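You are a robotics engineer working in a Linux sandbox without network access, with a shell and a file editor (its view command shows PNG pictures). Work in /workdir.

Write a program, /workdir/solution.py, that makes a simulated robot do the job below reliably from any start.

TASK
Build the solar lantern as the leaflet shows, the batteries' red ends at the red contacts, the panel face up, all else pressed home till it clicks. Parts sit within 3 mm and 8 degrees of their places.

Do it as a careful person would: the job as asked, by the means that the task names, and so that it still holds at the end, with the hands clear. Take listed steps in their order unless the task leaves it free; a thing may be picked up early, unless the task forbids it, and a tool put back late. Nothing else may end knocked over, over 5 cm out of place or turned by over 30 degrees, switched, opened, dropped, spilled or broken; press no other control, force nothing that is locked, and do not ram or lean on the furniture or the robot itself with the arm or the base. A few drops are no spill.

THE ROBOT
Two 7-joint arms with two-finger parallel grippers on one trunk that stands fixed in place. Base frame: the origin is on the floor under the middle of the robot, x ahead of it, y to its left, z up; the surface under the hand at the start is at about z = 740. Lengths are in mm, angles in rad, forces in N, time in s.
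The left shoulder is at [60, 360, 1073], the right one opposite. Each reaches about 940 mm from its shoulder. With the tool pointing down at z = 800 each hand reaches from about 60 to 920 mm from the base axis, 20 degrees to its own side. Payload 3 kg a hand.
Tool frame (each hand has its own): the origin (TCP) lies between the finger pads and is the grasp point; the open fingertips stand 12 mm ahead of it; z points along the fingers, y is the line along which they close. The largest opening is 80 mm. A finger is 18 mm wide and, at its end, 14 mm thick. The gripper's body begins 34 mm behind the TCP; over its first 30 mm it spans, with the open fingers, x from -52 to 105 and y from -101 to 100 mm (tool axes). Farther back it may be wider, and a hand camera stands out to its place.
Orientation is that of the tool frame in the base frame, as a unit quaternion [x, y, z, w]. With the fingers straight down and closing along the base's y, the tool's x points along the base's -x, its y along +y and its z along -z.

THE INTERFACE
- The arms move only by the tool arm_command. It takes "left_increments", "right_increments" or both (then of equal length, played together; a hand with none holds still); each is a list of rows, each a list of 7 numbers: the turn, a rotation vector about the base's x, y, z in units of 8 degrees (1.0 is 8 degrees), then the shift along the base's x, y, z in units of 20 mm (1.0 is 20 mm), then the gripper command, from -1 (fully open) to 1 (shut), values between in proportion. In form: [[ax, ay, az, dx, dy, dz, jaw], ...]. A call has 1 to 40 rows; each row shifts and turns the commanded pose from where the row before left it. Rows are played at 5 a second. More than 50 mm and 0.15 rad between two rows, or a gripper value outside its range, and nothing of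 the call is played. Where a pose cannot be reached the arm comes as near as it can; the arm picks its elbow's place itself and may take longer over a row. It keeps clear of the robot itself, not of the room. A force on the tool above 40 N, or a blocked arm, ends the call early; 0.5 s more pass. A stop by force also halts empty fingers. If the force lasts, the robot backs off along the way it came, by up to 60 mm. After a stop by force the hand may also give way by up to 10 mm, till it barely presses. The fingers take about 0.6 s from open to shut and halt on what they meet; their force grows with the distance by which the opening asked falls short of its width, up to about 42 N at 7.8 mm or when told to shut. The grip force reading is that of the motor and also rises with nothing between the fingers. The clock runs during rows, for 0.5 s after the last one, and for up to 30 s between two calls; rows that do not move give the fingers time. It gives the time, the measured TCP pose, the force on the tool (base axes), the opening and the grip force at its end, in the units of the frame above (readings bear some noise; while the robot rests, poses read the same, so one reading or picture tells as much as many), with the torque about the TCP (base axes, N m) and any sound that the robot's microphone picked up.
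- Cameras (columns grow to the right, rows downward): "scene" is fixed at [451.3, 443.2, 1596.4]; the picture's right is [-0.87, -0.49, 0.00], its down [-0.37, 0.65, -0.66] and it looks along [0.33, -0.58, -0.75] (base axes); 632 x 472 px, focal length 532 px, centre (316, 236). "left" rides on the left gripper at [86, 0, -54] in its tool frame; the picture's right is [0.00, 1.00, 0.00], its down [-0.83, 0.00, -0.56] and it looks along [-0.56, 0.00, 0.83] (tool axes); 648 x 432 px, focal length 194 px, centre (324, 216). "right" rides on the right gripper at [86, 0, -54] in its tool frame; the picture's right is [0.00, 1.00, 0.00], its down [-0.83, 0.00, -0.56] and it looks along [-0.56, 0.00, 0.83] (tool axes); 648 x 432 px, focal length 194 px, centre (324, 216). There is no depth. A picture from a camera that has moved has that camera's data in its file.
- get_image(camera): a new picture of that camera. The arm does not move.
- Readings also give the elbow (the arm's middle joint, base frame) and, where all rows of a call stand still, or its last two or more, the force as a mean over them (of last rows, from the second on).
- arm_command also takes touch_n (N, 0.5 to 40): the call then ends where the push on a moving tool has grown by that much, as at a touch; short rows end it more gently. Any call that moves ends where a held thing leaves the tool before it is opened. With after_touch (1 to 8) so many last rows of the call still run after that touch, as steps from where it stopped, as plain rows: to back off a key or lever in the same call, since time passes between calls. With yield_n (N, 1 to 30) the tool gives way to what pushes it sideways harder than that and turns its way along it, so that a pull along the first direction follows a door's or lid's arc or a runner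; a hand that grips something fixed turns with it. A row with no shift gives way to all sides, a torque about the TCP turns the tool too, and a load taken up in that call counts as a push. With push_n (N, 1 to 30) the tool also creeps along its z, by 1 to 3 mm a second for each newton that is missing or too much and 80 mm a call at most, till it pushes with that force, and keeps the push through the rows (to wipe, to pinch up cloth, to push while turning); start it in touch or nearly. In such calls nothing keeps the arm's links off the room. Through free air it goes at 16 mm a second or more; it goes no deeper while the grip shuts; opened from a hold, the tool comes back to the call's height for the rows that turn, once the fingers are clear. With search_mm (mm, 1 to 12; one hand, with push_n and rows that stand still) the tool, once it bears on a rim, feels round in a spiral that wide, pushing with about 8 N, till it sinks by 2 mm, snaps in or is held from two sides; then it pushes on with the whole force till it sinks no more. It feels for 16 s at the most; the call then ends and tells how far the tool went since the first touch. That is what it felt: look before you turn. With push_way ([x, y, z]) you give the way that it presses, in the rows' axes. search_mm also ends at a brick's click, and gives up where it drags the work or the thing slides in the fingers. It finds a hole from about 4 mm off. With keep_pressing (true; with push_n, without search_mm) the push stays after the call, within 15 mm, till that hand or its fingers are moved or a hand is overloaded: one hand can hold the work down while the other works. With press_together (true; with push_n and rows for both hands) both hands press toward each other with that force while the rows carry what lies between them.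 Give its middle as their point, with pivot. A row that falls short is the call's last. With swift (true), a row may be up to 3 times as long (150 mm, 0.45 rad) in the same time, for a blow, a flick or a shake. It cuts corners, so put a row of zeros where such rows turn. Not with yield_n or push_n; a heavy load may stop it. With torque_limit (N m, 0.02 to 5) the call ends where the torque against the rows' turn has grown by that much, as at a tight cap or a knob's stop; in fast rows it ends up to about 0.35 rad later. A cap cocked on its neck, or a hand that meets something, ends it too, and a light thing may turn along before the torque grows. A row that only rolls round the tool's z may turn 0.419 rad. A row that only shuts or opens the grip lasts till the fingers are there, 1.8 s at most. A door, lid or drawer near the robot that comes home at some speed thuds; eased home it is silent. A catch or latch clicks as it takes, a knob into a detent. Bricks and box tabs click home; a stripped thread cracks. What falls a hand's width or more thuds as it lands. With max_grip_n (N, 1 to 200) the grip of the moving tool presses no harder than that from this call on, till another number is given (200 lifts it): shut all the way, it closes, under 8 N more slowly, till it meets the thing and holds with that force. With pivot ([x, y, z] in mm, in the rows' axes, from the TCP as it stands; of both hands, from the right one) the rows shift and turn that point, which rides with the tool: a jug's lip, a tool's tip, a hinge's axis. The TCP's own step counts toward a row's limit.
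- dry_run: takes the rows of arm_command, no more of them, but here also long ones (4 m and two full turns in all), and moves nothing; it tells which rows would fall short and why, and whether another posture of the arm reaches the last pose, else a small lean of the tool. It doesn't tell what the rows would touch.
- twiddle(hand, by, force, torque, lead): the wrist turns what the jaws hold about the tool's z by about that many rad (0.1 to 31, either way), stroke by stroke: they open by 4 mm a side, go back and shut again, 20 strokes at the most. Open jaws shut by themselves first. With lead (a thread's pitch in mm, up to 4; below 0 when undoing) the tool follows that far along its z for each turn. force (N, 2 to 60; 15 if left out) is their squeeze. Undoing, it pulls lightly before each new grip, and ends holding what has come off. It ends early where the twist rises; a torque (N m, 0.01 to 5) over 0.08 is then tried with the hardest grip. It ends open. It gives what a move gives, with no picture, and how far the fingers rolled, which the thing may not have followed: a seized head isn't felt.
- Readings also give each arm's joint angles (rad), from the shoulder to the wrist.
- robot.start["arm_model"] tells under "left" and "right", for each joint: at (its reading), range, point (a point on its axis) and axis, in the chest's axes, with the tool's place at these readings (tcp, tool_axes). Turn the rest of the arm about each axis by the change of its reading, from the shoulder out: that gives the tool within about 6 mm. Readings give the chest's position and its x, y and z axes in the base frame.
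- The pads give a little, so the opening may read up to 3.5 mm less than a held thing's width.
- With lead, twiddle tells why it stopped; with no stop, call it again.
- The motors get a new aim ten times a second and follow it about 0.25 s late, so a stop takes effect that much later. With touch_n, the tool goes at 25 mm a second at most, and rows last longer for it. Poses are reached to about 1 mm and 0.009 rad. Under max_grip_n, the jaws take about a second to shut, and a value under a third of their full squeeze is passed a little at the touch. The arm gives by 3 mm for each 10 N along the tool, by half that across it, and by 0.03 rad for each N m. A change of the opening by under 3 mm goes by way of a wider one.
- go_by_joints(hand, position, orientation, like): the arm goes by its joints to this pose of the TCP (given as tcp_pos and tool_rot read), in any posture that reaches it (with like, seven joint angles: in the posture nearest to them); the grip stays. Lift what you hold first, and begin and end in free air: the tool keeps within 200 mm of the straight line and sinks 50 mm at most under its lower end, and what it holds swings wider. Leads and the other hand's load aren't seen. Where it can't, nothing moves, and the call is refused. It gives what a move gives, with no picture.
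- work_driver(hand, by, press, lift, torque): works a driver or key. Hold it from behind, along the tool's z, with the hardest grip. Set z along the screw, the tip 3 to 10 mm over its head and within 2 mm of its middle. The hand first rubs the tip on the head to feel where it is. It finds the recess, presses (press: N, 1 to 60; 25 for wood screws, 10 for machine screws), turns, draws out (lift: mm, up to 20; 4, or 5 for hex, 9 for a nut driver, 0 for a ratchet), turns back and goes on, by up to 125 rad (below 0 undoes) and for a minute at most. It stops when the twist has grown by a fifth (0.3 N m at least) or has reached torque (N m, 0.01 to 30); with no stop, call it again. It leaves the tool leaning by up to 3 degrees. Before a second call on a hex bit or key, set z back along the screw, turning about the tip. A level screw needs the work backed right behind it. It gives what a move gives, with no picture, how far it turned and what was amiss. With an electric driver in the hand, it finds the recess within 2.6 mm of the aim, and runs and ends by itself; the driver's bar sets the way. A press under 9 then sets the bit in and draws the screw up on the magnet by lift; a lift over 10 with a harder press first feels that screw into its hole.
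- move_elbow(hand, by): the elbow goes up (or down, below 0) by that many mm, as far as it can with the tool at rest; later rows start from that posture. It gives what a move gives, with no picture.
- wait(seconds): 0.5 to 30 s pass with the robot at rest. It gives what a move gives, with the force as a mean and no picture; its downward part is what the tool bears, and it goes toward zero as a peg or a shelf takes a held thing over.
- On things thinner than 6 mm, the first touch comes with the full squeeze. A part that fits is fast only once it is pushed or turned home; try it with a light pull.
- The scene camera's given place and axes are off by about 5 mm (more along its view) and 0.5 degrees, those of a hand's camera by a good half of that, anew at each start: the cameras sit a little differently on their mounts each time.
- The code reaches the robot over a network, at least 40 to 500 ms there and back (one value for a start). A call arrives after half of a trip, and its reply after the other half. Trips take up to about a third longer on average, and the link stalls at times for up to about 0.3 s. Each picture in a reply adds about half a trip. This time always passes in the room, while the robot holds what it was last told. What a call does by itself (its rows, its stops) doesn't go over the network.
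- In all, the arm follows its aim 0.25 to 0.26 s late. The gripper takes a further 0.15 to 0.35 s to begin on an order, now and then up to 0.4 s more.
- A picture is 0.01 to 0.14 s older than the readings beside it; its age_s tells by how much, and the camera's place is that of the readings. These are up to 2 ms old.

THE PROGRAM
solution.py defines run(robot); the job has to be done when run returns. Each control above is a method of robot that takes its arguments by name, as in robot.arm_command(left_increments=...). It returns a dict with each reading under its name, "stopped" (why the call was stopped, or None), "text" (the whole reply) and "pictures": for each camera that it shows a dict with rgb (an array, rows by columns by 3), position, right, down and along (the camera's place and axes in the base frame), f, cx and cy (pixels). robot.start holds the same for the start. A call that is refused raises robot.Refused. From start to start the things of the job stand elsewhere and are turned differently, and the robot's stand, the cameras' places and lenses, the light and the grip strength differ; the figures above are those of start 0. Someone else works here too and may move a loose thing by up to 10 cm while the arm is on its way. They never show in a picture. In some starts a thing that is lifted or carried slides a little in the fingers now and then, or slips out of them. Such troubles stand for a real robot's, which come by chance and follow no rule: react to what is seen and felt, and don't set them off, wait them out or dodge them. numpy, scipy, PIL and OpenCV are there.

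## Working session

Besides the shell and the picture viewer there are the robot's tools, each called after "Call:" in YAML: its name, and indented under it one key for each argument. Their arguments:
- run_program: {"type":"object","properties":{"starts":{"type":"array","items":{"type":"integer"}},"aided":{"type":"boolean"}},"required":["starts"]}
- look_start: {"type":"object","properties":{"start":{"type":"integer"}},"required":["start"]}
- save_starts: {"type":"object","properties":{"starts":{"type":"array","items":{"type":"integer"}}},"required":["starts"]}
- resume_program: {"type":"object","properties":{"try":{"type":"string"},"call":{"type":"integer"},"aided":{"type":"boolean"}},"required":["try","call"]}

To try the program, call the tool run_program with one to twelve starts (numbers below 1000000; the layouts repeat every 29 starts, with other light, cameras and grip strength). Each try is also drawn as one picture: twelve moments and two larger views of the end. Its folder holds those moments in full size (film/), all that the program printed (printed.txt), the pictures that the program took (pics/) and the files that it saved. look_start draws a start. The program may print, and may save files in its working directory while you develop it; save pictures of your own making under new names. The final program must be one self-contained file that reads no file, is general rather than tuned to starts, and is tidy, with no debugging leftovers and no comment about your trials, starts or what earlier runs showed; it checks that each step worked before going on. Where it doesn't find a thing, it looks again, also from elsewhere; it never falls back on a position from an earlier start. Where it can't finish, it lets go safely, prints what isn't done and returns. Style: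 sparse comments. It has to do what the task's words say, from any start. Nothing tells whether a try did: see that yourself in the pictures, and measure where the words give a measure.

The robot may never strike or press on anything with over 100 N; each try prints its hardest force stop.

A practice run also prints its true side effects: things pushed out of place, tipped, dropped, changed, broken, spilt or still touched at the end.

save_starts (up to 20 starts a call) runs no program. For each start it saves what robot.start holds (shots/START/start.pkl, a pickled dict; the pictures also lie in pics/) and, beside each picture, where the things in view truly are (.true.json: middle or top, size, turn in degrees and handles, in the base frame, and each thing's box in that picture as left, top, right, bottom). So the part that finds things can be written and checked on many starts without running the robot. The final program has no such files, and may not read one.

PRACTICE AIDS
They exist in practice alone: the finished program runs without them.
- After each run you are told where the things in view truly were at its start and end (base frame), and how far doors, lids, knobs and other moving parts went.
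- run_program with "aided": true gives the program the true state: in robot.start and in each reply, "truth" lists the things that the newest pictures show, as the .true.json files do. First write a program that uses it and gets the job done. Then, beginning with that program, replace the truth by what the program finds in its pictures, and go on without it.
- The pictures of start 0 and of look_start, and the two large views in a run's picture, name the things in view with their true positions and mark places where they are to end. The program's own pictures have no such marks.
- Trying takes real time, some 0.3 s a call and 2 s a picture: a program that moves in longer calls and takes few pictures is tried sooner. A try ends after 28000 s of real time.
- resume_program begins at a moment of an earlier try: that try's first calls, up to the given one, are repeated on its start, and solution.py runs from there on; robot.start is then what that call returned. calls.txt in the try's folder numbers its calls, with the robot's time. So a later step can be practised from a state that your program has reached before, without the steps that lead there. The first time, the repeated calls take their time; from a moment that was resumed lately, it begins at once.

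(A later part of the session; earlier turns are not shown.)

```bash
cd /workdir; cat > /tmp/c.py <<'E'
import pickle,numpy as np
from scipy.spatial.transform import Rotation as R
np.set_printoptions(suppress=True,precision=4,linewidth=200)
for i in range(10):
    s=pickle.load(open(f'shots/{i}/start.pkl','rb'))
    for h in ['left','right']:
        p=s['pictures'][h]; Rt=R.from_quat(s[h+'_tool_rot']).as_matrix()
        m=s['arm_model'][h]
        print(i,h,Rt.T@(p['position']-s[h+'_tcp_pos']),Rt.T@p['along'],Rt.T@p['right'],np.array(m['tcp'])+[0,0,1073]-s[h+'_tcp_pos'])
E
python3 /tmp/c.py
mkdir -p dev; cat > dev/base0.py <<'E'
import numpy as np, pickle, cv2
from scipy.spatial.transform import Rotation as Rot
np.set_printoptions(suppress=True,precision=2,linewidth=200)
def Rz(a): return Rot.from_euler('z',a,degrees=True).as_matrix()
def Ry(a): return Rot.from_euler('y',a,degrees=True).as_matrix()
def Rx(a): return Rot.from_euler('x',a,degrees=True).as_matrix()
DOWN=np.diag([-1.,1,-1])
def tool(yaw,lean=0,roll=0): return Rz(yaw)@Ry(-lean)@Rx(roll)@DOWN
class Bot:
    def __init__(s,robot):
        s.r=robot; s.last=robot.start; s.jaw={h:(-1 if robot.start[h+'_grip_width']>78 else 1) for h in('left','right')}; s.shots=[]; s.truth={}
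        s.note(robot.start)
    def note(s,rep):
        s.last={**s.last,**rep}
        if rep.get('truth'):
            s.tl=rep['truth']
    def pose(s,h): return np.array(s.last[h+'_tcp_pos']),Rot.from_quat(s.last[h+'_tool_rot']).as_matrix()
    def move(s,h,p=None,R=None,jaw=None,step=40,hold=0,v=True,**kw):
        p0,R0=s.pose(h)
        p=p0 if p is None else np.array(p,float); R=R0 if R is None else R
        if jaw is not None: s.jaw[h]=jaw
        rv=Rot.from_matrix(R@R0.T).as_rotvec(); d=p-p0
        n=int(max(1,np.ceil(np.linalg.norm(d)/step),np.ceil(np.linalg.norm(rv)/0.13)))
        rows=[list(rv/n/np.radians(8))+list(d/n/20)+[s.jaw[h]]]*n+[[0]*6+[s.jaw[h]]]*hold
        for i in range(0,len(rows),40):
            rep=s.r.arm_command(**{h+'_increments':[[float(x) for x in r] for r in rows[i:i+40]]},**kw); s.note(rep)
            if rep['stopped']: break
        p1,R1=s.pose(h)
        if v: print(f"t={rep['time']} {h} ->{p} err {p1-p} rot {np.degrees(Rot.from_matrix(R1@R.T).as_rotvec())} F {rep[h+'_wrist_force']} w {rep[h+'_grip_width']} stop {rep['stopped']} pics {list(rep.get('pictures',{}))}")
        return rep
    def grip(s,h,jaw,**kw):
        s.jaw[h]=jaw
        rep=s.r.arm_command(**{h+'_increments':[[0]*6+[jaw]]},**kw); s.note(rep)
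        print('grip',h,rep[h+'_grip_width'],rep[h+'_finger_force'],rep['stopped']); return rep
    def snap(s,c,tag):
        rep=s.r.get_image(camera=c); s.note(rep)
        pic=dict(rep['pictures'][c]); pic['tag']=tag; pic['cam']=c; pic['truth']=rep.get('truth')
        pic['state']={k:v for k,v in s.last.items() if k not in('pictures','text','truth','arm_model')}
        s.shots.append(pic); return pic
    def save(s): pickle.dump(s.shots,open('shots.pkl','wb'))
    def find(s,name): return [t for t in s.tl if t['name']==name]
    def look(s,h,pt,yaw,lean,dist,roll=0):
        R=tool(yaw,lean,roll); al=R@np.array([-.56,0,.83]); c=np.array(pt)-al*dist
        return s.move(h,c-R@np.array([86,0,-54]),R,hold=1)
E
cat > dev/ex1.py <<'E'
def run(robot):
    b=Bot(robot)
    print(robot.start.get('truth')[:2])
    F=[786,-81,760]
    rep=b.move('right',[700,-150,930],tool(20,0)); print(rep['text']); print(rep.keys())
    b.move('left',[560,250,1000],tool(0,0))
    for k,(yaw,lean,p) in enumerate([(21,0,[780,-83,850]),(21,0,[785,-81,800]),(21,-20,[775,-85,800]),(21,20,[770,-87,800]),(-30,0,[775,-80,800]),(70,0,[783,-90,800]),(111,0,[786,-90,800])]):
        b.move('right',p,tool(yaw,lean),hold=1); b.snap('right',f'foot{k}')
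    b.move('right',[750,-100,900],tool(30,0))
    for k,(yaw,lean,p) in enumerate([(0,0,[646,-276,850]),(0,-30,[650,-276,800]),(0,20,[640,-276,800])]):
        b.move('right',p,tool(yaw,lean),hold=1); b.snap('right',f'roof{k}')
    for k,(yaw,lean,p) in enumerate([(-15,0,[607,-407,800]),(-15,-30,[610,-407,790]),(-15,20,[607,-407,780])]):
        b.move('right',p,tool(yaw,lean),hold=1); b.snap('right',f'frame{k}')
    b.move('right',[700,-350,920],tool(0,10))
    b.move('right',[800,-340,900],tool(20,10)); b.snap('right','posts')
    b.move('right',[550,-350,1000],tool(0,0))
    for k,(yaw,lean,p) in enumerate([(-5,0,[603,44,850]),(-5,0,[603,80,790]),(-5,0,[600,0,790]),(-70,10,[603,70,790])]):
        b.move('left',p,tool(yaw,lean),hold=1); b.snap('left',f'rest{k}')
    b.move('left',[650,80,880],tool(0,0))
    for k,(yaw,lean,p) in enumerate([(0,0,[734,83,840]),(0,25,[734,83,830]),(0,-20,[744,83,840])]):
        b.move('left',p,tool(yaw,lean),hold=1); b.snap('left',f'lamp{k}')
    for k,(yaw,lean,p) in enumerate([(-14,0,[805,220,850]),(-14,25,[805,220,840]),(-14,-20,[815,220,850])]):
        b.move('left',p,tool(yaw,lean),hold=1); b.snap('left',f'shade{k}')
    for k,(yaw,lean,p) in enumerate([(-10,25,[860,100,930]),(-20,25,[840,0,930])]):
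        b.move('left',p,tool(yaw,lean),hold=1); b.snap('left',f'leaf{k}')
    b.save()
E
cat dev/base0.py dev/ex1.py > solution.py
```

```text
0 left [ 86.    0.  -53.3] [-0.563   0.0006  0.8264] [ 0.0005  1.     -0.0005] [-0.1 -0.1  0. ]
0 right [ 84.8  -0.6 -54.5] [-0.5633  0.0004  0.8263] [ 0.0004  1.     -0.0003] [0. 0. 0.]
1 left [ 86.4  -0.2 -53.3] [-0.5624 -0.0014  0.8268] [-0.0005  1.      0.0014] [ 0.  -0.1 -0.1]
1 right [ 88.1   0.4 -54.5] [-0.5623 -0.0013  0.827 ] [-0.0001  1.      0.0016] [ 0.   0.  -0.1]
2 left [ 86.   -0.1 -53.4] [-0.5632 -0.0004  0.8263] [0.0013 1.     0.0014] [0.  0.  0.1]
2 right [ 86.5  -1.8 -54.6] [-0.5631 -0.001   0.8264] [0.0012 1.     0.002 ] [0.  0.  0.1]
3 left [ 86.7   0.1 -53. ] [-0.5634 -0.0007  0.8262] [-0.001   1.      0.0002] [ 0.  -0.1 -0.1]
3 right [ 86.3   1.8 -54.6] [-0.5631 -0.001   0.8263] [-0.0009  1.      0.0006] [-0.1 -0.2  0. ]
4 left [ 86.4  -0.2 -53.8] [-0.5621  0.0007  0.8271] [ 0.0005  1.     -0.0006] [ 0.  -0.1  0. ]
4 right [ 87.3   1.1 -54.4] [-0.5617  0.0006  0.8273] [ 0.0005  1.     -0.0004] [0. 0. 0.]
5 left [ 86.4  -0.1 -53.6] [-0.5621  0.0011  0.8271] [ 0.0008  1.     -0.0007] [ 0.  -0.1 -0.1]
5 right [ 87.1   1.  -54.6] [-0.5623  0.0012  0.827 ] [ 0.0009  1.     -0.0008] [ 0.1 -0.1  0. ]
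6 left [ 86.1   0.1 -53.5] [-0.5625 -0.0011  0.8268] [-0.0011  1.      0.0006] [ 0.1 -0.1  0. ]
6 right [ 84.7   0.5 -54.6] [-0.5623 -0.0009  0.827 ] [-0.0011  1.      0.0003] [0.1 0.  0. ]
7 left [ 86.4  -0.3 -53.5] [-0.5614 -0.0005  0.8275] [-0.0007  1.      0.0001] [-0.1 -0.1  0.2]
7 right [ 87.9   1.3 -54.6] [-0.5614 -0.0006  0.8276] [-0.0008  1.      0.0002] [-0.1 -0.1  0.1]
8 left [ 86.1   0.3 -53.5] [-0.5613  0.0009  0.8277] [-0.0003  1.     -0.0012] [0.  0.2 0.2]
8 right [ 85.1  -1.5 -54.6] [-0.5614  0.0011  0.8276] [-0.0001  1.     -0.0014] [0. 0. 0.]
9 left [ 86.5  -0.3 -53.5] [-0.5621  0.0005  0.8271] [ 0.0001  1.     -0.0006] [ 0.  -0.2  0. ]
9 right [ 87.2   1.4 -54.4] [-0.5623  0.0006  0.8269] [-0.0001  1.     -0.0008] [ 0.   0.  -0.1]
```

Call:
run_program:
  starts: [0]
  aided: true

```text
start 0: the program ran to its end; ended at 89 s after 58 calls; force stops 0; side effects: none; picture: runs/003_start0/film.png
truly, at the start (base frame, mm): lantern foot middle [786.0, -81.0, 756.0], turned -69.0 degrees; lantern solar panel middle [599.0, 0.0, 756.0], turned -95.0 degrees; red-ended battery middle [609.0, 104.0, 753.0], turned -5.0 degrees; red-ended battery middle [605.0, 59.0, 753.0], turned -5.0 degrees; lamp unit middle [734.0, 83.0, 774.0], turned -82.0 degrees; opal shade middle [805.0, 220.0, 776.0], turned -104.0 degrees; corner post middle [824.0, -282.0, 804.0], turned -57.0 degrees; corner post middle [846.0, -315.0, 804.0], turned -57.0 degrees; corner post middle [867.0, -349.0, 804.0], turned -57.0 degrees; corner post middle [889.0, -383.0, 804.0], turned -57.0 degrees; lantern roof middle [646.0, -276.0, 754.0], turned -92.0 degrees; panel frame middle [607.0, -407.0, 748.0], turned -105.0 degrees; parts rest middle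 [603.0, 44.0, 747.0], turned -95.0 degrees; post holder middle [856.0, -332.0, 752.0], turned -57.0 degrees
truly, at the end (base frame, mm): lantern foot middle [786.0, -81.0, 756.0], turned -69.0 degrees; lantern solar panel middle [599.0, 0.0, 756.0], turned -95.0 degrees; red-ended battery middle [609.0, 104.0, 753.0], turned -5.0 degrees; red-ended battery middle [605.0, 59.0, 753.0], turned -5.0 degrees; lamp unit middle [734.0, 83.0, 774.0], turned -82.0 degrees; opal shade middle [805.0, 220.0, 776.0], turned -104.0 degrees; corner post middle [824.0, -282.0, 804.0], turned -57.0 degrees; corner post middle [846.0, -315.0, 804.0], turned -57.0 degrees; corner post middle [867.0, -349.0, 804.0], turned -57.0 degrees; corner post middle [889.0, -383.0, 804.0], turned -57.0 degrees; lantern roof middle [646.0, -276.0, 754.0], turned -92.0 degrees; panel frame middle [607.0, -407.0, 748.0], turned -105.0 degrees; leaflet middle [1007.0, 36.0, 873.0], turned -102.0 degrees; parts rest middle [603.0, 44.0, 747.0], turned -95.0 degrees; post holder middle [856.0, -332.0, 752.0], turned -57.0 degrees
. ] rot [ 0.08 -0.2  -0.14] F [0.0, 0.4, 0.0] w 80.1 stop None pics []
t=36.1 right ->[ 640. -276.  800.] err [-0.4  0.4  0.4] rot [ 0.15  0.08 -0.21] F [0.4, -0.1, -0.1] w 80.1 stop None pics []
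t=38.7 right ->[ 607. -407.  800.] err [-0.9 -0.3 -0.1] rot [-0.36 -0.07  0.07] F [1.2, -1.0, 0.0] w 80.1 stop None pics []
t=41.5 right ->[ 610. -407.  790.] err [ 0.6  0.8 -0.2] rot [ 0.07 -0.09  0.22] F [0.6, 0.5, 0.2] w 80.1 stop None pics []
t=44.7 right ->[ 607. -407.  780.] err [ 0.2 -0.3  0.4] rot [ 0.23  0.09 -0.14] F [-0.5, 0.0, -0.5] w 80.1 stop None pics []
t=47.3 right ->[ 700. -350.  920.] err [0.1 0.6 0.5] rot [-0.12  0.24  0.1 ] F [1.1, -0.5, -0.2] w 80.1 stop None pics []
t=48.9 right ->[ 800. -340.  900.] err [ 0.5 -1.2 -0.5] rot [ 0.08 -0.01  0.24] F [0.5, 0.0, 0.7] w 80.1 stop None pics []
t=51.9 right ->[ 550. -350. 1000.] err [ 0.4  0.6 -0.8] rot [-0.11 -0.46 -0.34] F [1.0, -0.7, -0.3] w 80.1 stop None pics []
t=54.4 left ->[603.  44. 850.] err [-0.5 -0.2  0.7] rot [-0.22  0.12 -0.16] F [0.3, -0.5, 0.2] w 80.1 stop None pics []
t=56.6 left ->[603.  80. 790.] err [ 1.2 -0.2  0. ] rot [ 0.34 -0.13  0.41] F [-0.7, 0.5, -0.4] w 80.1 stop None pics []
t=58.8 left ->[600.   0. 790.] err [-1.  -0.3  1. ] rot [-0.23  0.01 -0.39] F [-0.4, 0.2, -0.3] w 80.1 stop None pics []
t=62.5 left ->[603.  70. 790.] err [-0.7  1.  -0.6] rot [ 0.37 -0.06  0.05] F [0.1, 0.4, 0.4] w 80.1 stop None pics []
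t=66.0 left ->[650.  80. 880.] err [-0.3 -1.4  0.6] rot [-0.23 -0.34  0.34] F [0.3, 0.2, 0.2] w 80.1 stop None pics []
t=67.8 left ->[734.  83. 840.] err [-0.2  2.4 -0.4] rot [-0.11  0.23  0.  ] F [-0.4, 2.0, -0.6] w 80.1 stop None pics []
t=70.5 left ->[734.  83. 830.] err [ 0.5 -1.5 -0.1] rot [ 0.34 -0.29  0.07] F [0.0, -0.7, -0.5] w 80.1 stop None pics []
t=74.1 left ->[744.  83. 840.] err [-1.6  0.9  0.7] rot [0.   0.15 0.  ] F [-0.2, -0.3, -0.4] w 80.1 stop None pics []
t=77.2 left ->[805. 220. 850.] err [ 2.6 -1.3 -0.1] rot [ 0.    0.   -0.14] F [0.2, -0.8, 0.8] w 80.1 stop None pics []
t=79.8 left ->[805. 220. 840.] err [-1.   0.7 -0.7] rot [-0.27  0.01 -0.18] F [0.1, -0.2, -1.1] w 80.1 stop None pics []
t=82.9 left ->[815. 220. 850.] err [-3.4 -0.6 -2. ] rot [-1.94 -8.2   0.13] F [0.1, -0.3, 0.6] w 80.1 stop None pics []
t=85.9 left ->[860. 100. 930.] err [-0.1 -0.5  0. ] rot [-0.1   0.09 -0.13] F [0.0, 0.2, 0.4] w 80.1 stop None pics []
t=88.5 left ->[840.   0. 930.] err [-0.2  0.4 -0.1] rot [ 0.26 -0.27  0.01] F [-0.7, 0.7, -0.1] w 80.1 stop None pics []
```

```bash
cd /workdir; ls runs/003_start0 runs/003_start0/*/ | head -40; head -c 5000 runs/003_start0/printed.txt; head -20 runs/003_start0/calls.txt | cut -c1-200
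```

```text
runs/003_start0:
calls.txt
film
film.png
pics
printed.txt
shots.pkl
solution.py

runs/003_start0/film/:
00_0s.png
01_6s.png
02_21s.png
03_28s.png
04_33s.png
05_45s.png
06_52s.png
07_62s.png
08_68s.png
09_74s.png
10_86s.png
11_89s.png

runs/003_start0/pics/:
000_left.json
000_left.png
000_right.json
000_right.png
000_scene.json
000_scene.png
005_right.json
005_right.png
007_right.json
007_right.png
009_right.json
009_right.png
012_right.json
012_right.png
014_right.json
014_right.png
[{'name': 'lantern foot', 'centre': [786.0, -81.0, 756.0], 'size': [104.0, 104.0, 33.0], 'yaw': -69.0, 'tilt': 0, 'foot_top_z': [740.0, 773.0]}, {'name': 'lantern solar panel', 'centre': [599.0, 0.0, 756.0], 'size': [44.0, 44.0, 3.0], 'yaw': -95.0, 'tilt': 0, 'foot_top_z': [755.0, 758.0]}]
t=2.0 right ->[ 700. -150.  930.] err [-0.3 -1.5  0.6] rot [-0.15  0.21 -0.19] F [-0.6, -1.1, -0.2] w 80.1 stop None pics []
time: 2.0
left_tcp_pos: [478.0, 81.8, 1004.5]
left_tool_rot: [0.0, 1.0, 0.0, 0.0]
left_wrist_force: [-0.9, -0.3, -0.1]
left_wrist_torque: [0.04, -0.05, 0.01]
left_grip_width: 80.1
left_finger_force: 0.0
left_joint angles: [0.48, -0.052, 0.106, 2.314, 0.007, 0.878, 0.581]
left_elbow: [115.8, 321.4, 1393.2]
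right_tcp_pos: [699.7, -151.5, 930.6]
right_tool_rot: [-0.172, 0.985, -0.001, -0.002]
right_wrist_force: [-0.6, -1.1, -0.2]
right_wrist_torque: [0.02, 0.02, 0.02]
right_grip_width: 80.1
right_finger_force: 0.1
right_joint angles: [0.199, 0.531, 0.134, 1.695, -0.089, 0.925, 0.023]
right_elbow: [284.0, -303.8, 1304.2]
right joints allow a turn about the tool's z of: [2.618, -4.014]
chest position: [-0.3, -0.0, 1073.2]
chest axes: [[1.0, 0.0001, 0.0002], [-0.0001, 1.0, 0.0001], [-0.0002, -0.0001, 1.0]]
dict_keys(['stopped', 'text', 'time', 'left_tcp_pos', 'left_tool_rot', 'left_wrist_force', 'left_wrist_torque', 'left_grip_width', 'left_finger_force', 'left_joint angles', 'left_elbow', 'right_tcp_pos', 'right_tool_rot', 'right_wrist_force', 'right_wrist_torque', 'right_grip_width', 'right_finger_force', 'right_joint angles', 'right_elbow', "right joints allow a turn about the tool's z of", 'chest position', 'chest axes', 'truth', 'pictures'])
t=3.9 left ->[ 560.  250. 1000.] err [ 0.6 -0.3 -0.2] rot [-0.23  0.11 -0.11] F [-0.5, -0.8, 0.5] w 80.1 stop None pics []
t=5.8 right ->[780. -83. 850.] err [-0.3  0.9  0.8] rot [ 0.13 -0.09 -0.15] F [-1.0, -0.3, -0.1] w 80.1 stop None pics []
t=8.0 right ->[785. -81. 800.] err [ 0.2  0.7 -0.4] rot [ 0.13 -0.09  0.32] F [-0.5, -0.7, -0.9] w 80.1 stop None pics []
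t=10.1 right ->[775. -85. 800.] err [ 4.6  1.8 -0.8] rot [ 3.85 -9.95  0.27] F [-0.7, 0.0, 0.3] w 80.1 stop None pics []
t=13.0 right ->[770. -87. 800.] err [-0.1  0.1  0.7] rot [ 0.23 -0.11 -0.25] F [0.0, 0.2, 0.4] w 80.1 stop None pics []
t=16.4 right ->[775. -80. 800.] err [-0.5  0.1 -0.6] rot [-0.19  0.17 -0.02] F [0.2, 0.2, 0.3] w 80.1 stop None pics []
t=21.1 right ->[783. -90. 800.] err [ 0.5  0.4 -0.6] rot [-0.2   0.28  0.05] F [0.3, 0.1, 0.6] w 80.1 stop None pics []
t=24.1 right ->[786. -90. 800.] err [-0.4  0.   0.5] rot [0.16 0.03 0.03] F [0.0, -0.7, 0.4] w 80.1 stop None pics []
t=28.0 right ->[ 750. -100.  900.] err [-0.3  0.3 -2.1] rot [ 0.17 -0.19 -0.2 ] F [-1.2, -0.2, 0.2] w 80.1 stop None pics []
t=30.3 right ->[ 646. -276.  850.] err [0.5 0.6 0. ] rot [0.   0.34 0.23] F [0.3, 0.8, -0.1] w 80.1 stop None pics []
t=32.9 right ->[ 650. -276.  800.] err [ 0.6 -1.2  1. ] rot [ 0.08 -0.2  -0.14] F [0.0, 0.4, 0.0] w 80.1 stop None pics []
t=36.1 right ->[ 640. -276.  800.] err [-0.4  0.4  0.4] rot [ 0.15  0.08 -0.21] F [0.4, -0.1, -0.1] w 80.1 stop None pics []
t=38.7 right ->[ 607. -407.  800.] err [-0.9 -0.3 -0.1] rot [-0.36 -0.07  0.07] F [1.2, -1.0, 0.0] w 80.1 stop None pics []
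t=41.5 right ->[ 610. -407.  790.] err [ 0.6  0.8 -0.2] rot [ 0.07 -0.09  0.22] F [0.6, 0.5, 0.2] w 80.1 stop None pics []
t=44.7 right ->[ 607. -407.  780.] err [ 0.2 -0.3  0.4] rot [ 0.23  0.09 -0.14] F [-0.5, 0.0, -0.5] w 80.1 stop None pics []
t=47.3 right ->[ 700. -350.  920.] err [0.1 0.6 0.5] rot [-0.12  0.24  0.1 ] F [1.1, -0.5, -0.2] w 80.1 stop None pics []
t=48.9 right ->[ 800. -340.  900.] err [ 0.5 -1.2 -0.5] rot [ 0.08 -0.01  0.24] F [0.5, 0.0, 0.7] w 80.1 stop None pics []
t=51.9 right ->[ 550. -350. 1000.] err [ 0.4  0.6 -0.8] rot [-0.11 -0.46 -0.34] F [1.0, -0.7, -0.3] w 80.1 stop None pics []
t=54.4 left ->[603.  44. 850.] err [-0.5 -0.2  0.7] rot [-0.22  0.12 -0.16] F [0.3, -0.5, 0.2] w 80.1 stop None pics []
t=56.6 left ->[603.  80. 790.] err [ 1.2 -0.2  0. ] rot [ 0.34 -0.13  0.41] F [-0.7, 0.5, -0.4] w 80.1 stop None pics []
t=58.8 left ->[600.   0. 790.] err [-1.  -0.3  1. ] rot [-0.23  0.01 -0.39] F [-0.4, 0.2, -0.3] w 80.1 stop None pics []
t=62.5 left ->[603.  70. 790.] err [-0.7  1.  -0.6] rot [ 0.37 -0.06  0.05] F [0.1, 0.4, 0.4] w 80.1 stop None pics []
t=66.0 left ->[650.  80. 880.] err [-0.3 -1.4  0.6] rot [-0.23 -0.34  0.34] F [0.3, 0.2, 0.2] w 80.1 stop None pics []
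t=67.8 left ->[734.  83. 840.] err [-0.2  2.4 -0.4] rot [-0.11  0.23  0.  ] F [-0.4, 2.0, -0.6] w 80.1 stop None pics []
t=70.5 left ->[734.  83. 830.] err [ 0.5 -1.5 -0.1] rot [ 0.34 -0.29  0.07] F [0.0, -0.7, -0.5] w 80.1 stop None pics []
t=74.1 left ->[744.  83. 840.] err [-1.6  0.9  0.7] rot [0.   0.15 0.  ] F [-0.2, -0.3, -0.4] w 80.1 stop None pics []
t=77.2 left ->[805. 220. 850.] err [ 2.6 -1.3 -0.1] rot [ 0.    0.   -0.14] F [0.2, -0.8, 0.8] w 80.1 stop None pics []
t=79.8 left ->[805. 220. 840.] err [-1.   01 2.0 s arm_command
2 3.9 s arm_command
3 5.8 s arm_command
4 6.3 s get_image
5 8.0 s arm_command
6 8.5 s get_image
7 10.1 s arm_command
8 10.6 s get_image
9 13.0 s arm_command
10 13.4 s get_image
11 16.4 s arm_command
12 16.9 s get_image
13 21.1 s arm_command
14 21.6 s get_image
15 24.1 s arm_command
16 24.5 s get_image
17 28.0 s arm_command
18 30.3 s arm_command
19 30.7 s get_image
20 32.9 s arm_command
```

```bash
cd /workdir; cat > dev/view.py <<'E'
import sys,pickle,numpy as np,cv2
def proj(p,X):
    d=np.asarray(X,float)-p['position']; z=d@p['along']
    return np.stack([p['cx']+p['f']*(d@p['right'])/z,p['cy']+p['f']*(d@p['down'])/z],-1)
def crop(p,c,half,size=600):
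    u=proj(p,c); z=(np.array(c)-p['position'])@p['along']; r=half*p['f']/z
    k=size/(2*r); M=np.array([[k,0,-(u[0]-r)*k],[0,k,-(u[1]-r)*k]])
    im=cv2.warpAffine(p['rgb'],M,(size,size),flags=cv2.INTER_CUBIC)
    cv2.putText(im,p.get('tag',''),(5,20),0,0.7,(255,0,255),2)
    return im
def sheet(ims,cols,out='/tmp/a.png'):
    h=max(i.shape[0] for i in ims); w=max(i.shape[1] for i in ims)
    rows=(len(ims)+cols-1)//cols; S=np.zeros((rows*h,cols*w,3),np.uint8)
    for i,m in enumerate(ims): S[(i//cols)*h:(i//cols)*h+m.shape[0],(i%cols)*w:(i%cols)*w+m.shape[1]]=m
    cv2.imwrite(out,S[...,::-1])
def load(run): return {p['tag']:p for p in pickle.load(open(run+'/shots.pkl','rb'))}
E
cat > /tmp/v.py <<'E'
import sys; sys.path.insert(0,'dev')
from view import *
S=load('runs/003_start0')
sheet([crop(S[f'foot{k}'],[786,-81,760],70) for k in [0,1,3,4,5,6]],3)
cv2.imwrite('/tmp/b.png',cv2.resize(S['foot1']['rgb'],None,fx=1.5,fy=1.5,interpolation=cv2.INTER_CUBIC)[...,::-1])
E
python3 /tmp/v.py
```

```text
(no output)
```

View /tmp/a.png

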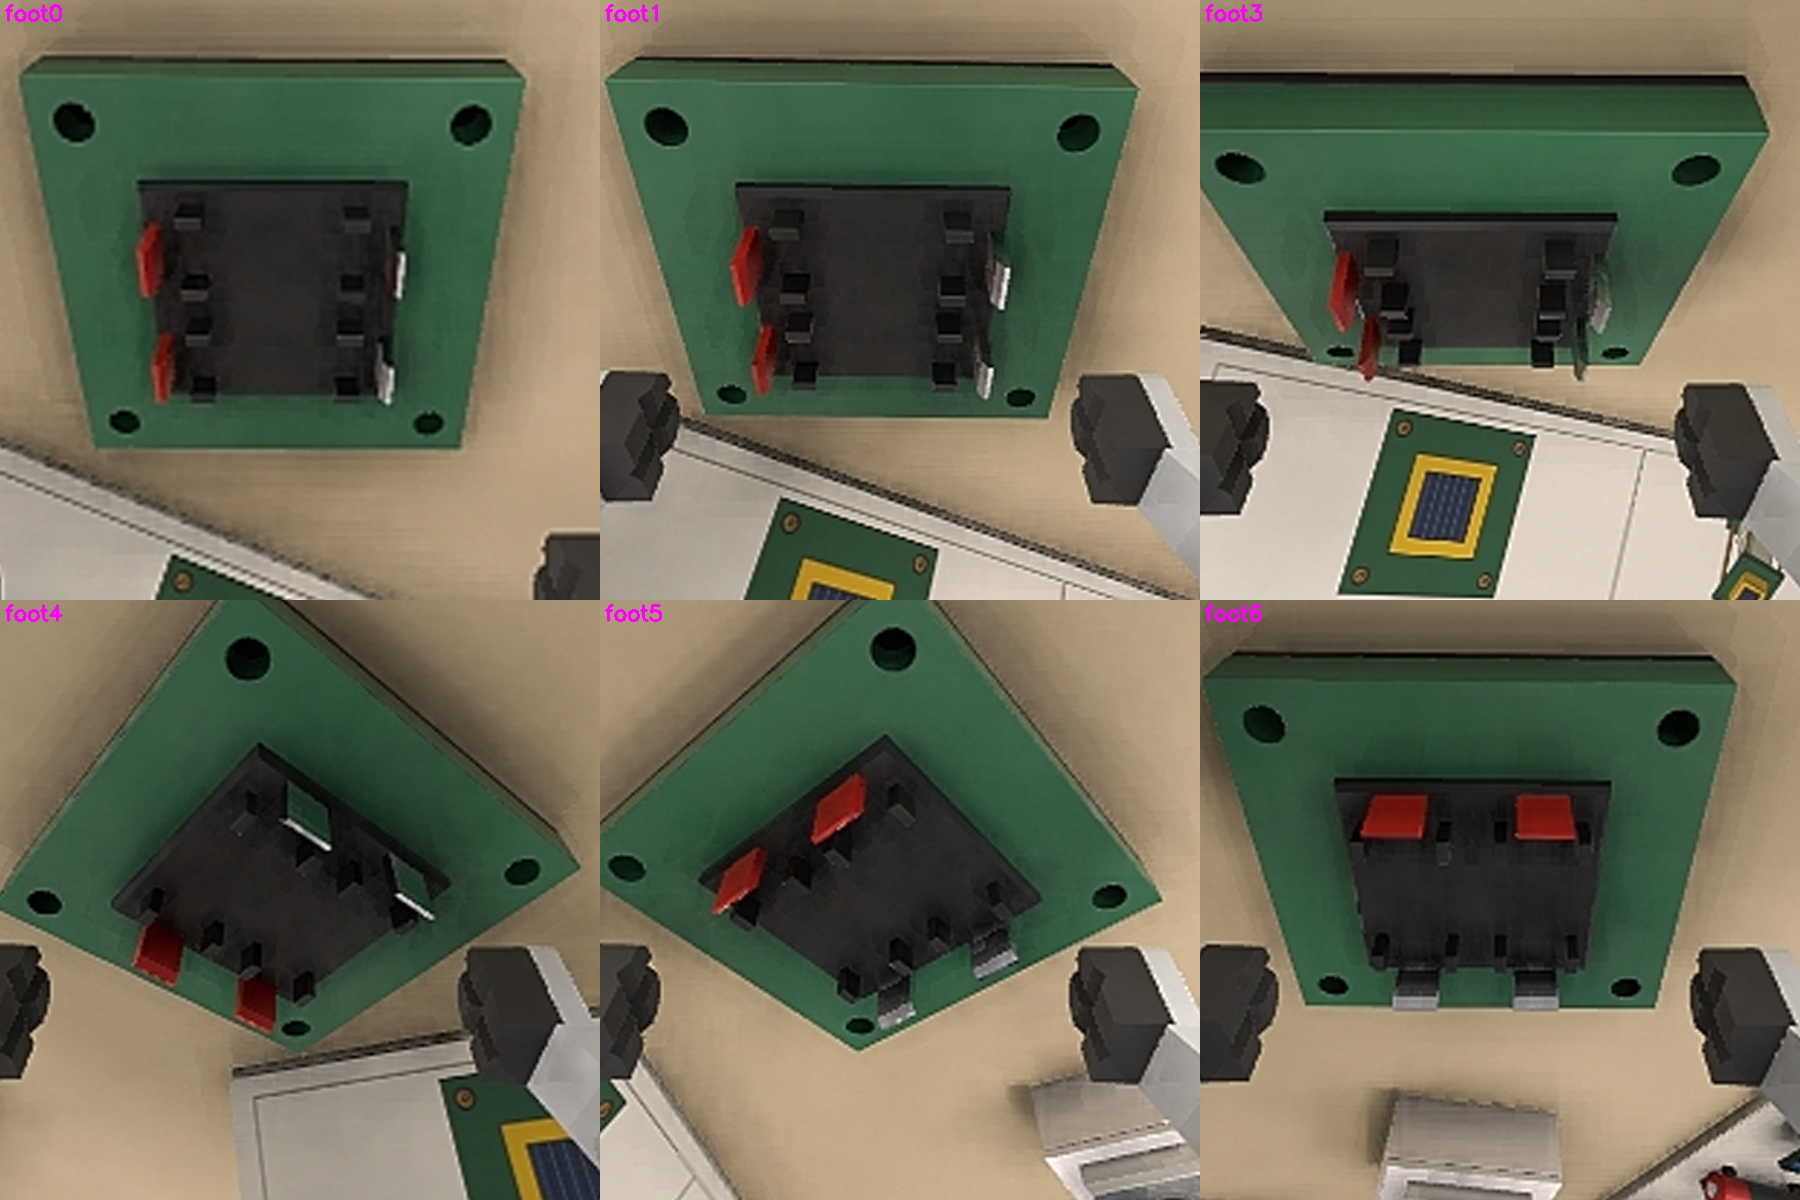

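View /tmp/b.png

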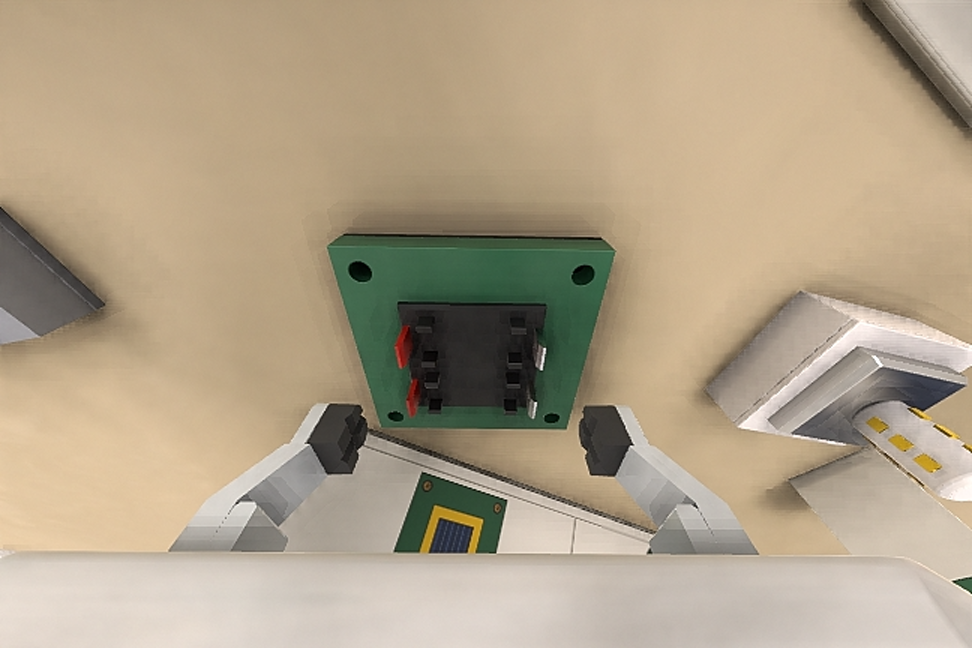

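```bash
cd /workdir; cat > /tmp/v.py <<'E'
import sys; sys.path.insert(0,'dev')
from view import *
S=load('runs/003_start0')
sheet([crop(S[f'roof{k}'],[646,-276,755],70,500) for k in range(3)]+[crop(S[f'frame{k}'],[607,-407,750],45,500) for k in range(3)]+[crop(S['posts'],[856,-332,800],110,500),crop(S['rest1'],[607,82,753],50,500),crop(S['rest2'],[599,0,756],45,500)],3)
sheet([crop(S[f'lamp{k}'],[734,83,774],60,500) for k in range(3)]+[crop(S[f'shade{k}'],[805,220,785],65,500) for k in range(3)]+[crop(S['rest0'],[603,44,753],100,500),crop(S['rest3'],[607,82,753],50,500)],3,'/tmp/b.png')
E
python3 /tmp/v.py
```

```text
(no output)
```

View /tmp/a.png

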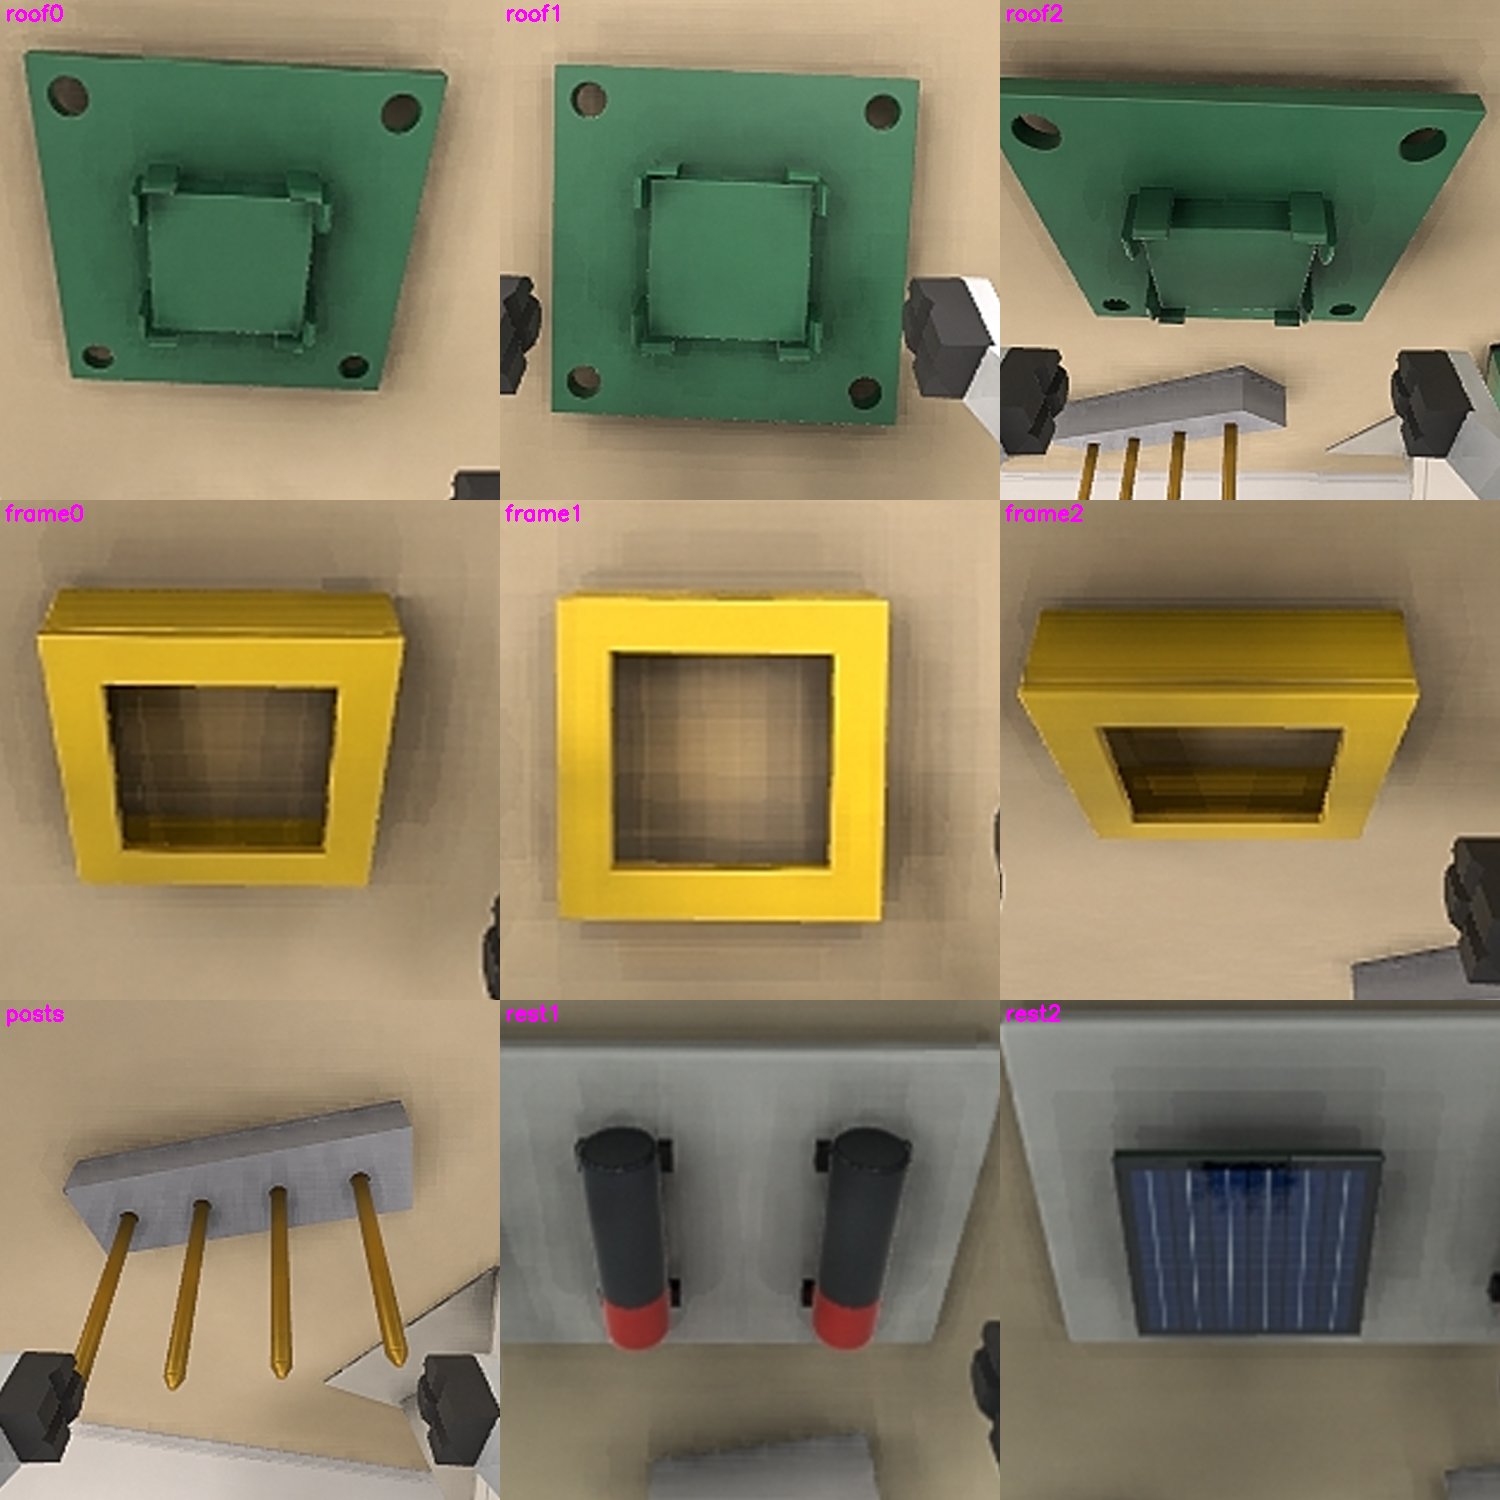

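View /tmp/b.png

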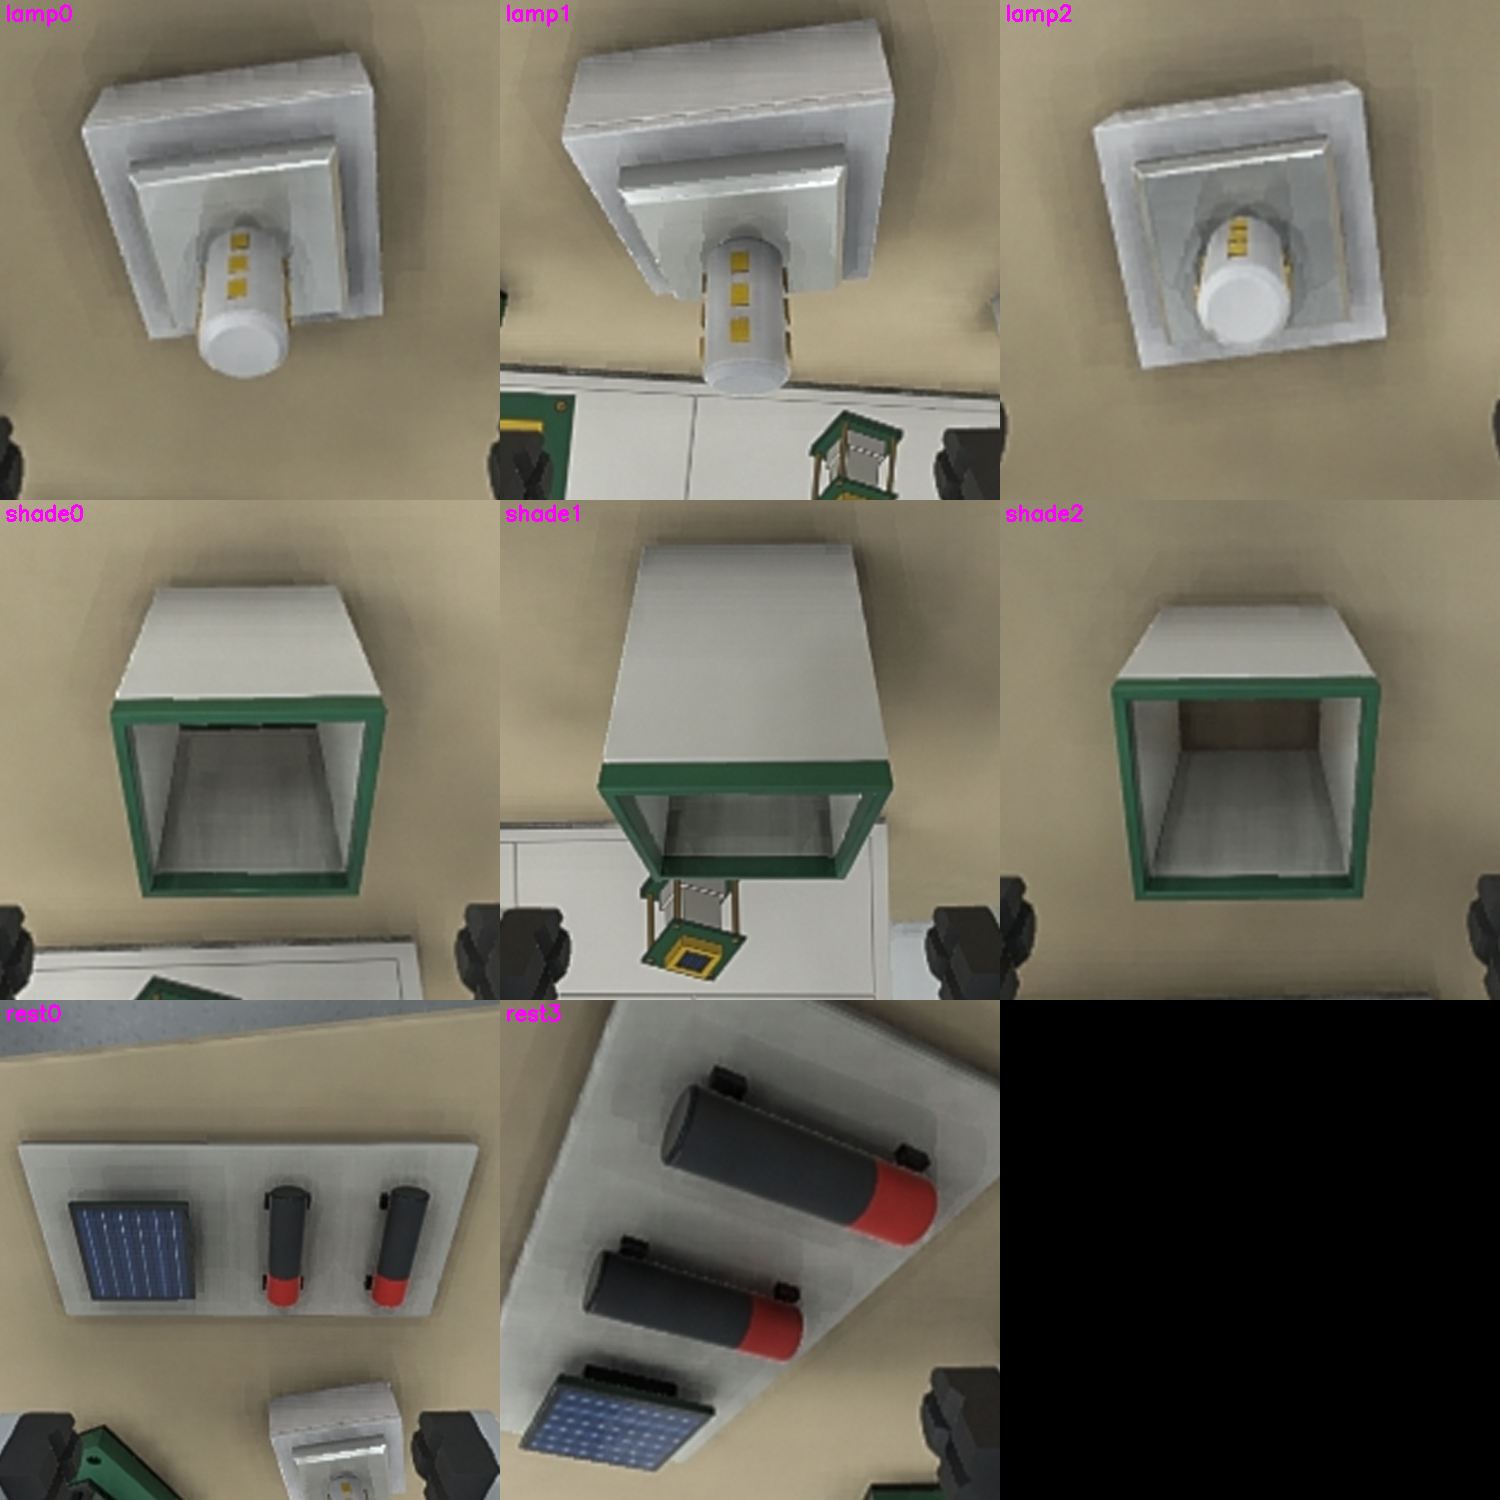

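```bash
cd /workdir; cat > /tmp/v.py <<'E'
import sys; sys.path.insert(0,'dev')
from view import *
S=load('runs/003_start0')
ims=[cv2.resize(S[f'leaf{k}']['rgb'][::-1,::-1][60:300],None,fx=2.5,fy=2.5,interpolation=cv2.INTER_CUBIC) for k in range(2)]
im=cv2.imread('shots/16/pics/000_scene.png')[...,::-1]
sheet(ims,1)
cv2.imwrite('/tmp/b.png',cv2.resize(im[0:260,200:632],None,fx=3,fy=3,interpolation=cv2.INTER_CUBIC)[...,::-1])
E
python3 /tmp/v.py
```

```text
(no output)
```

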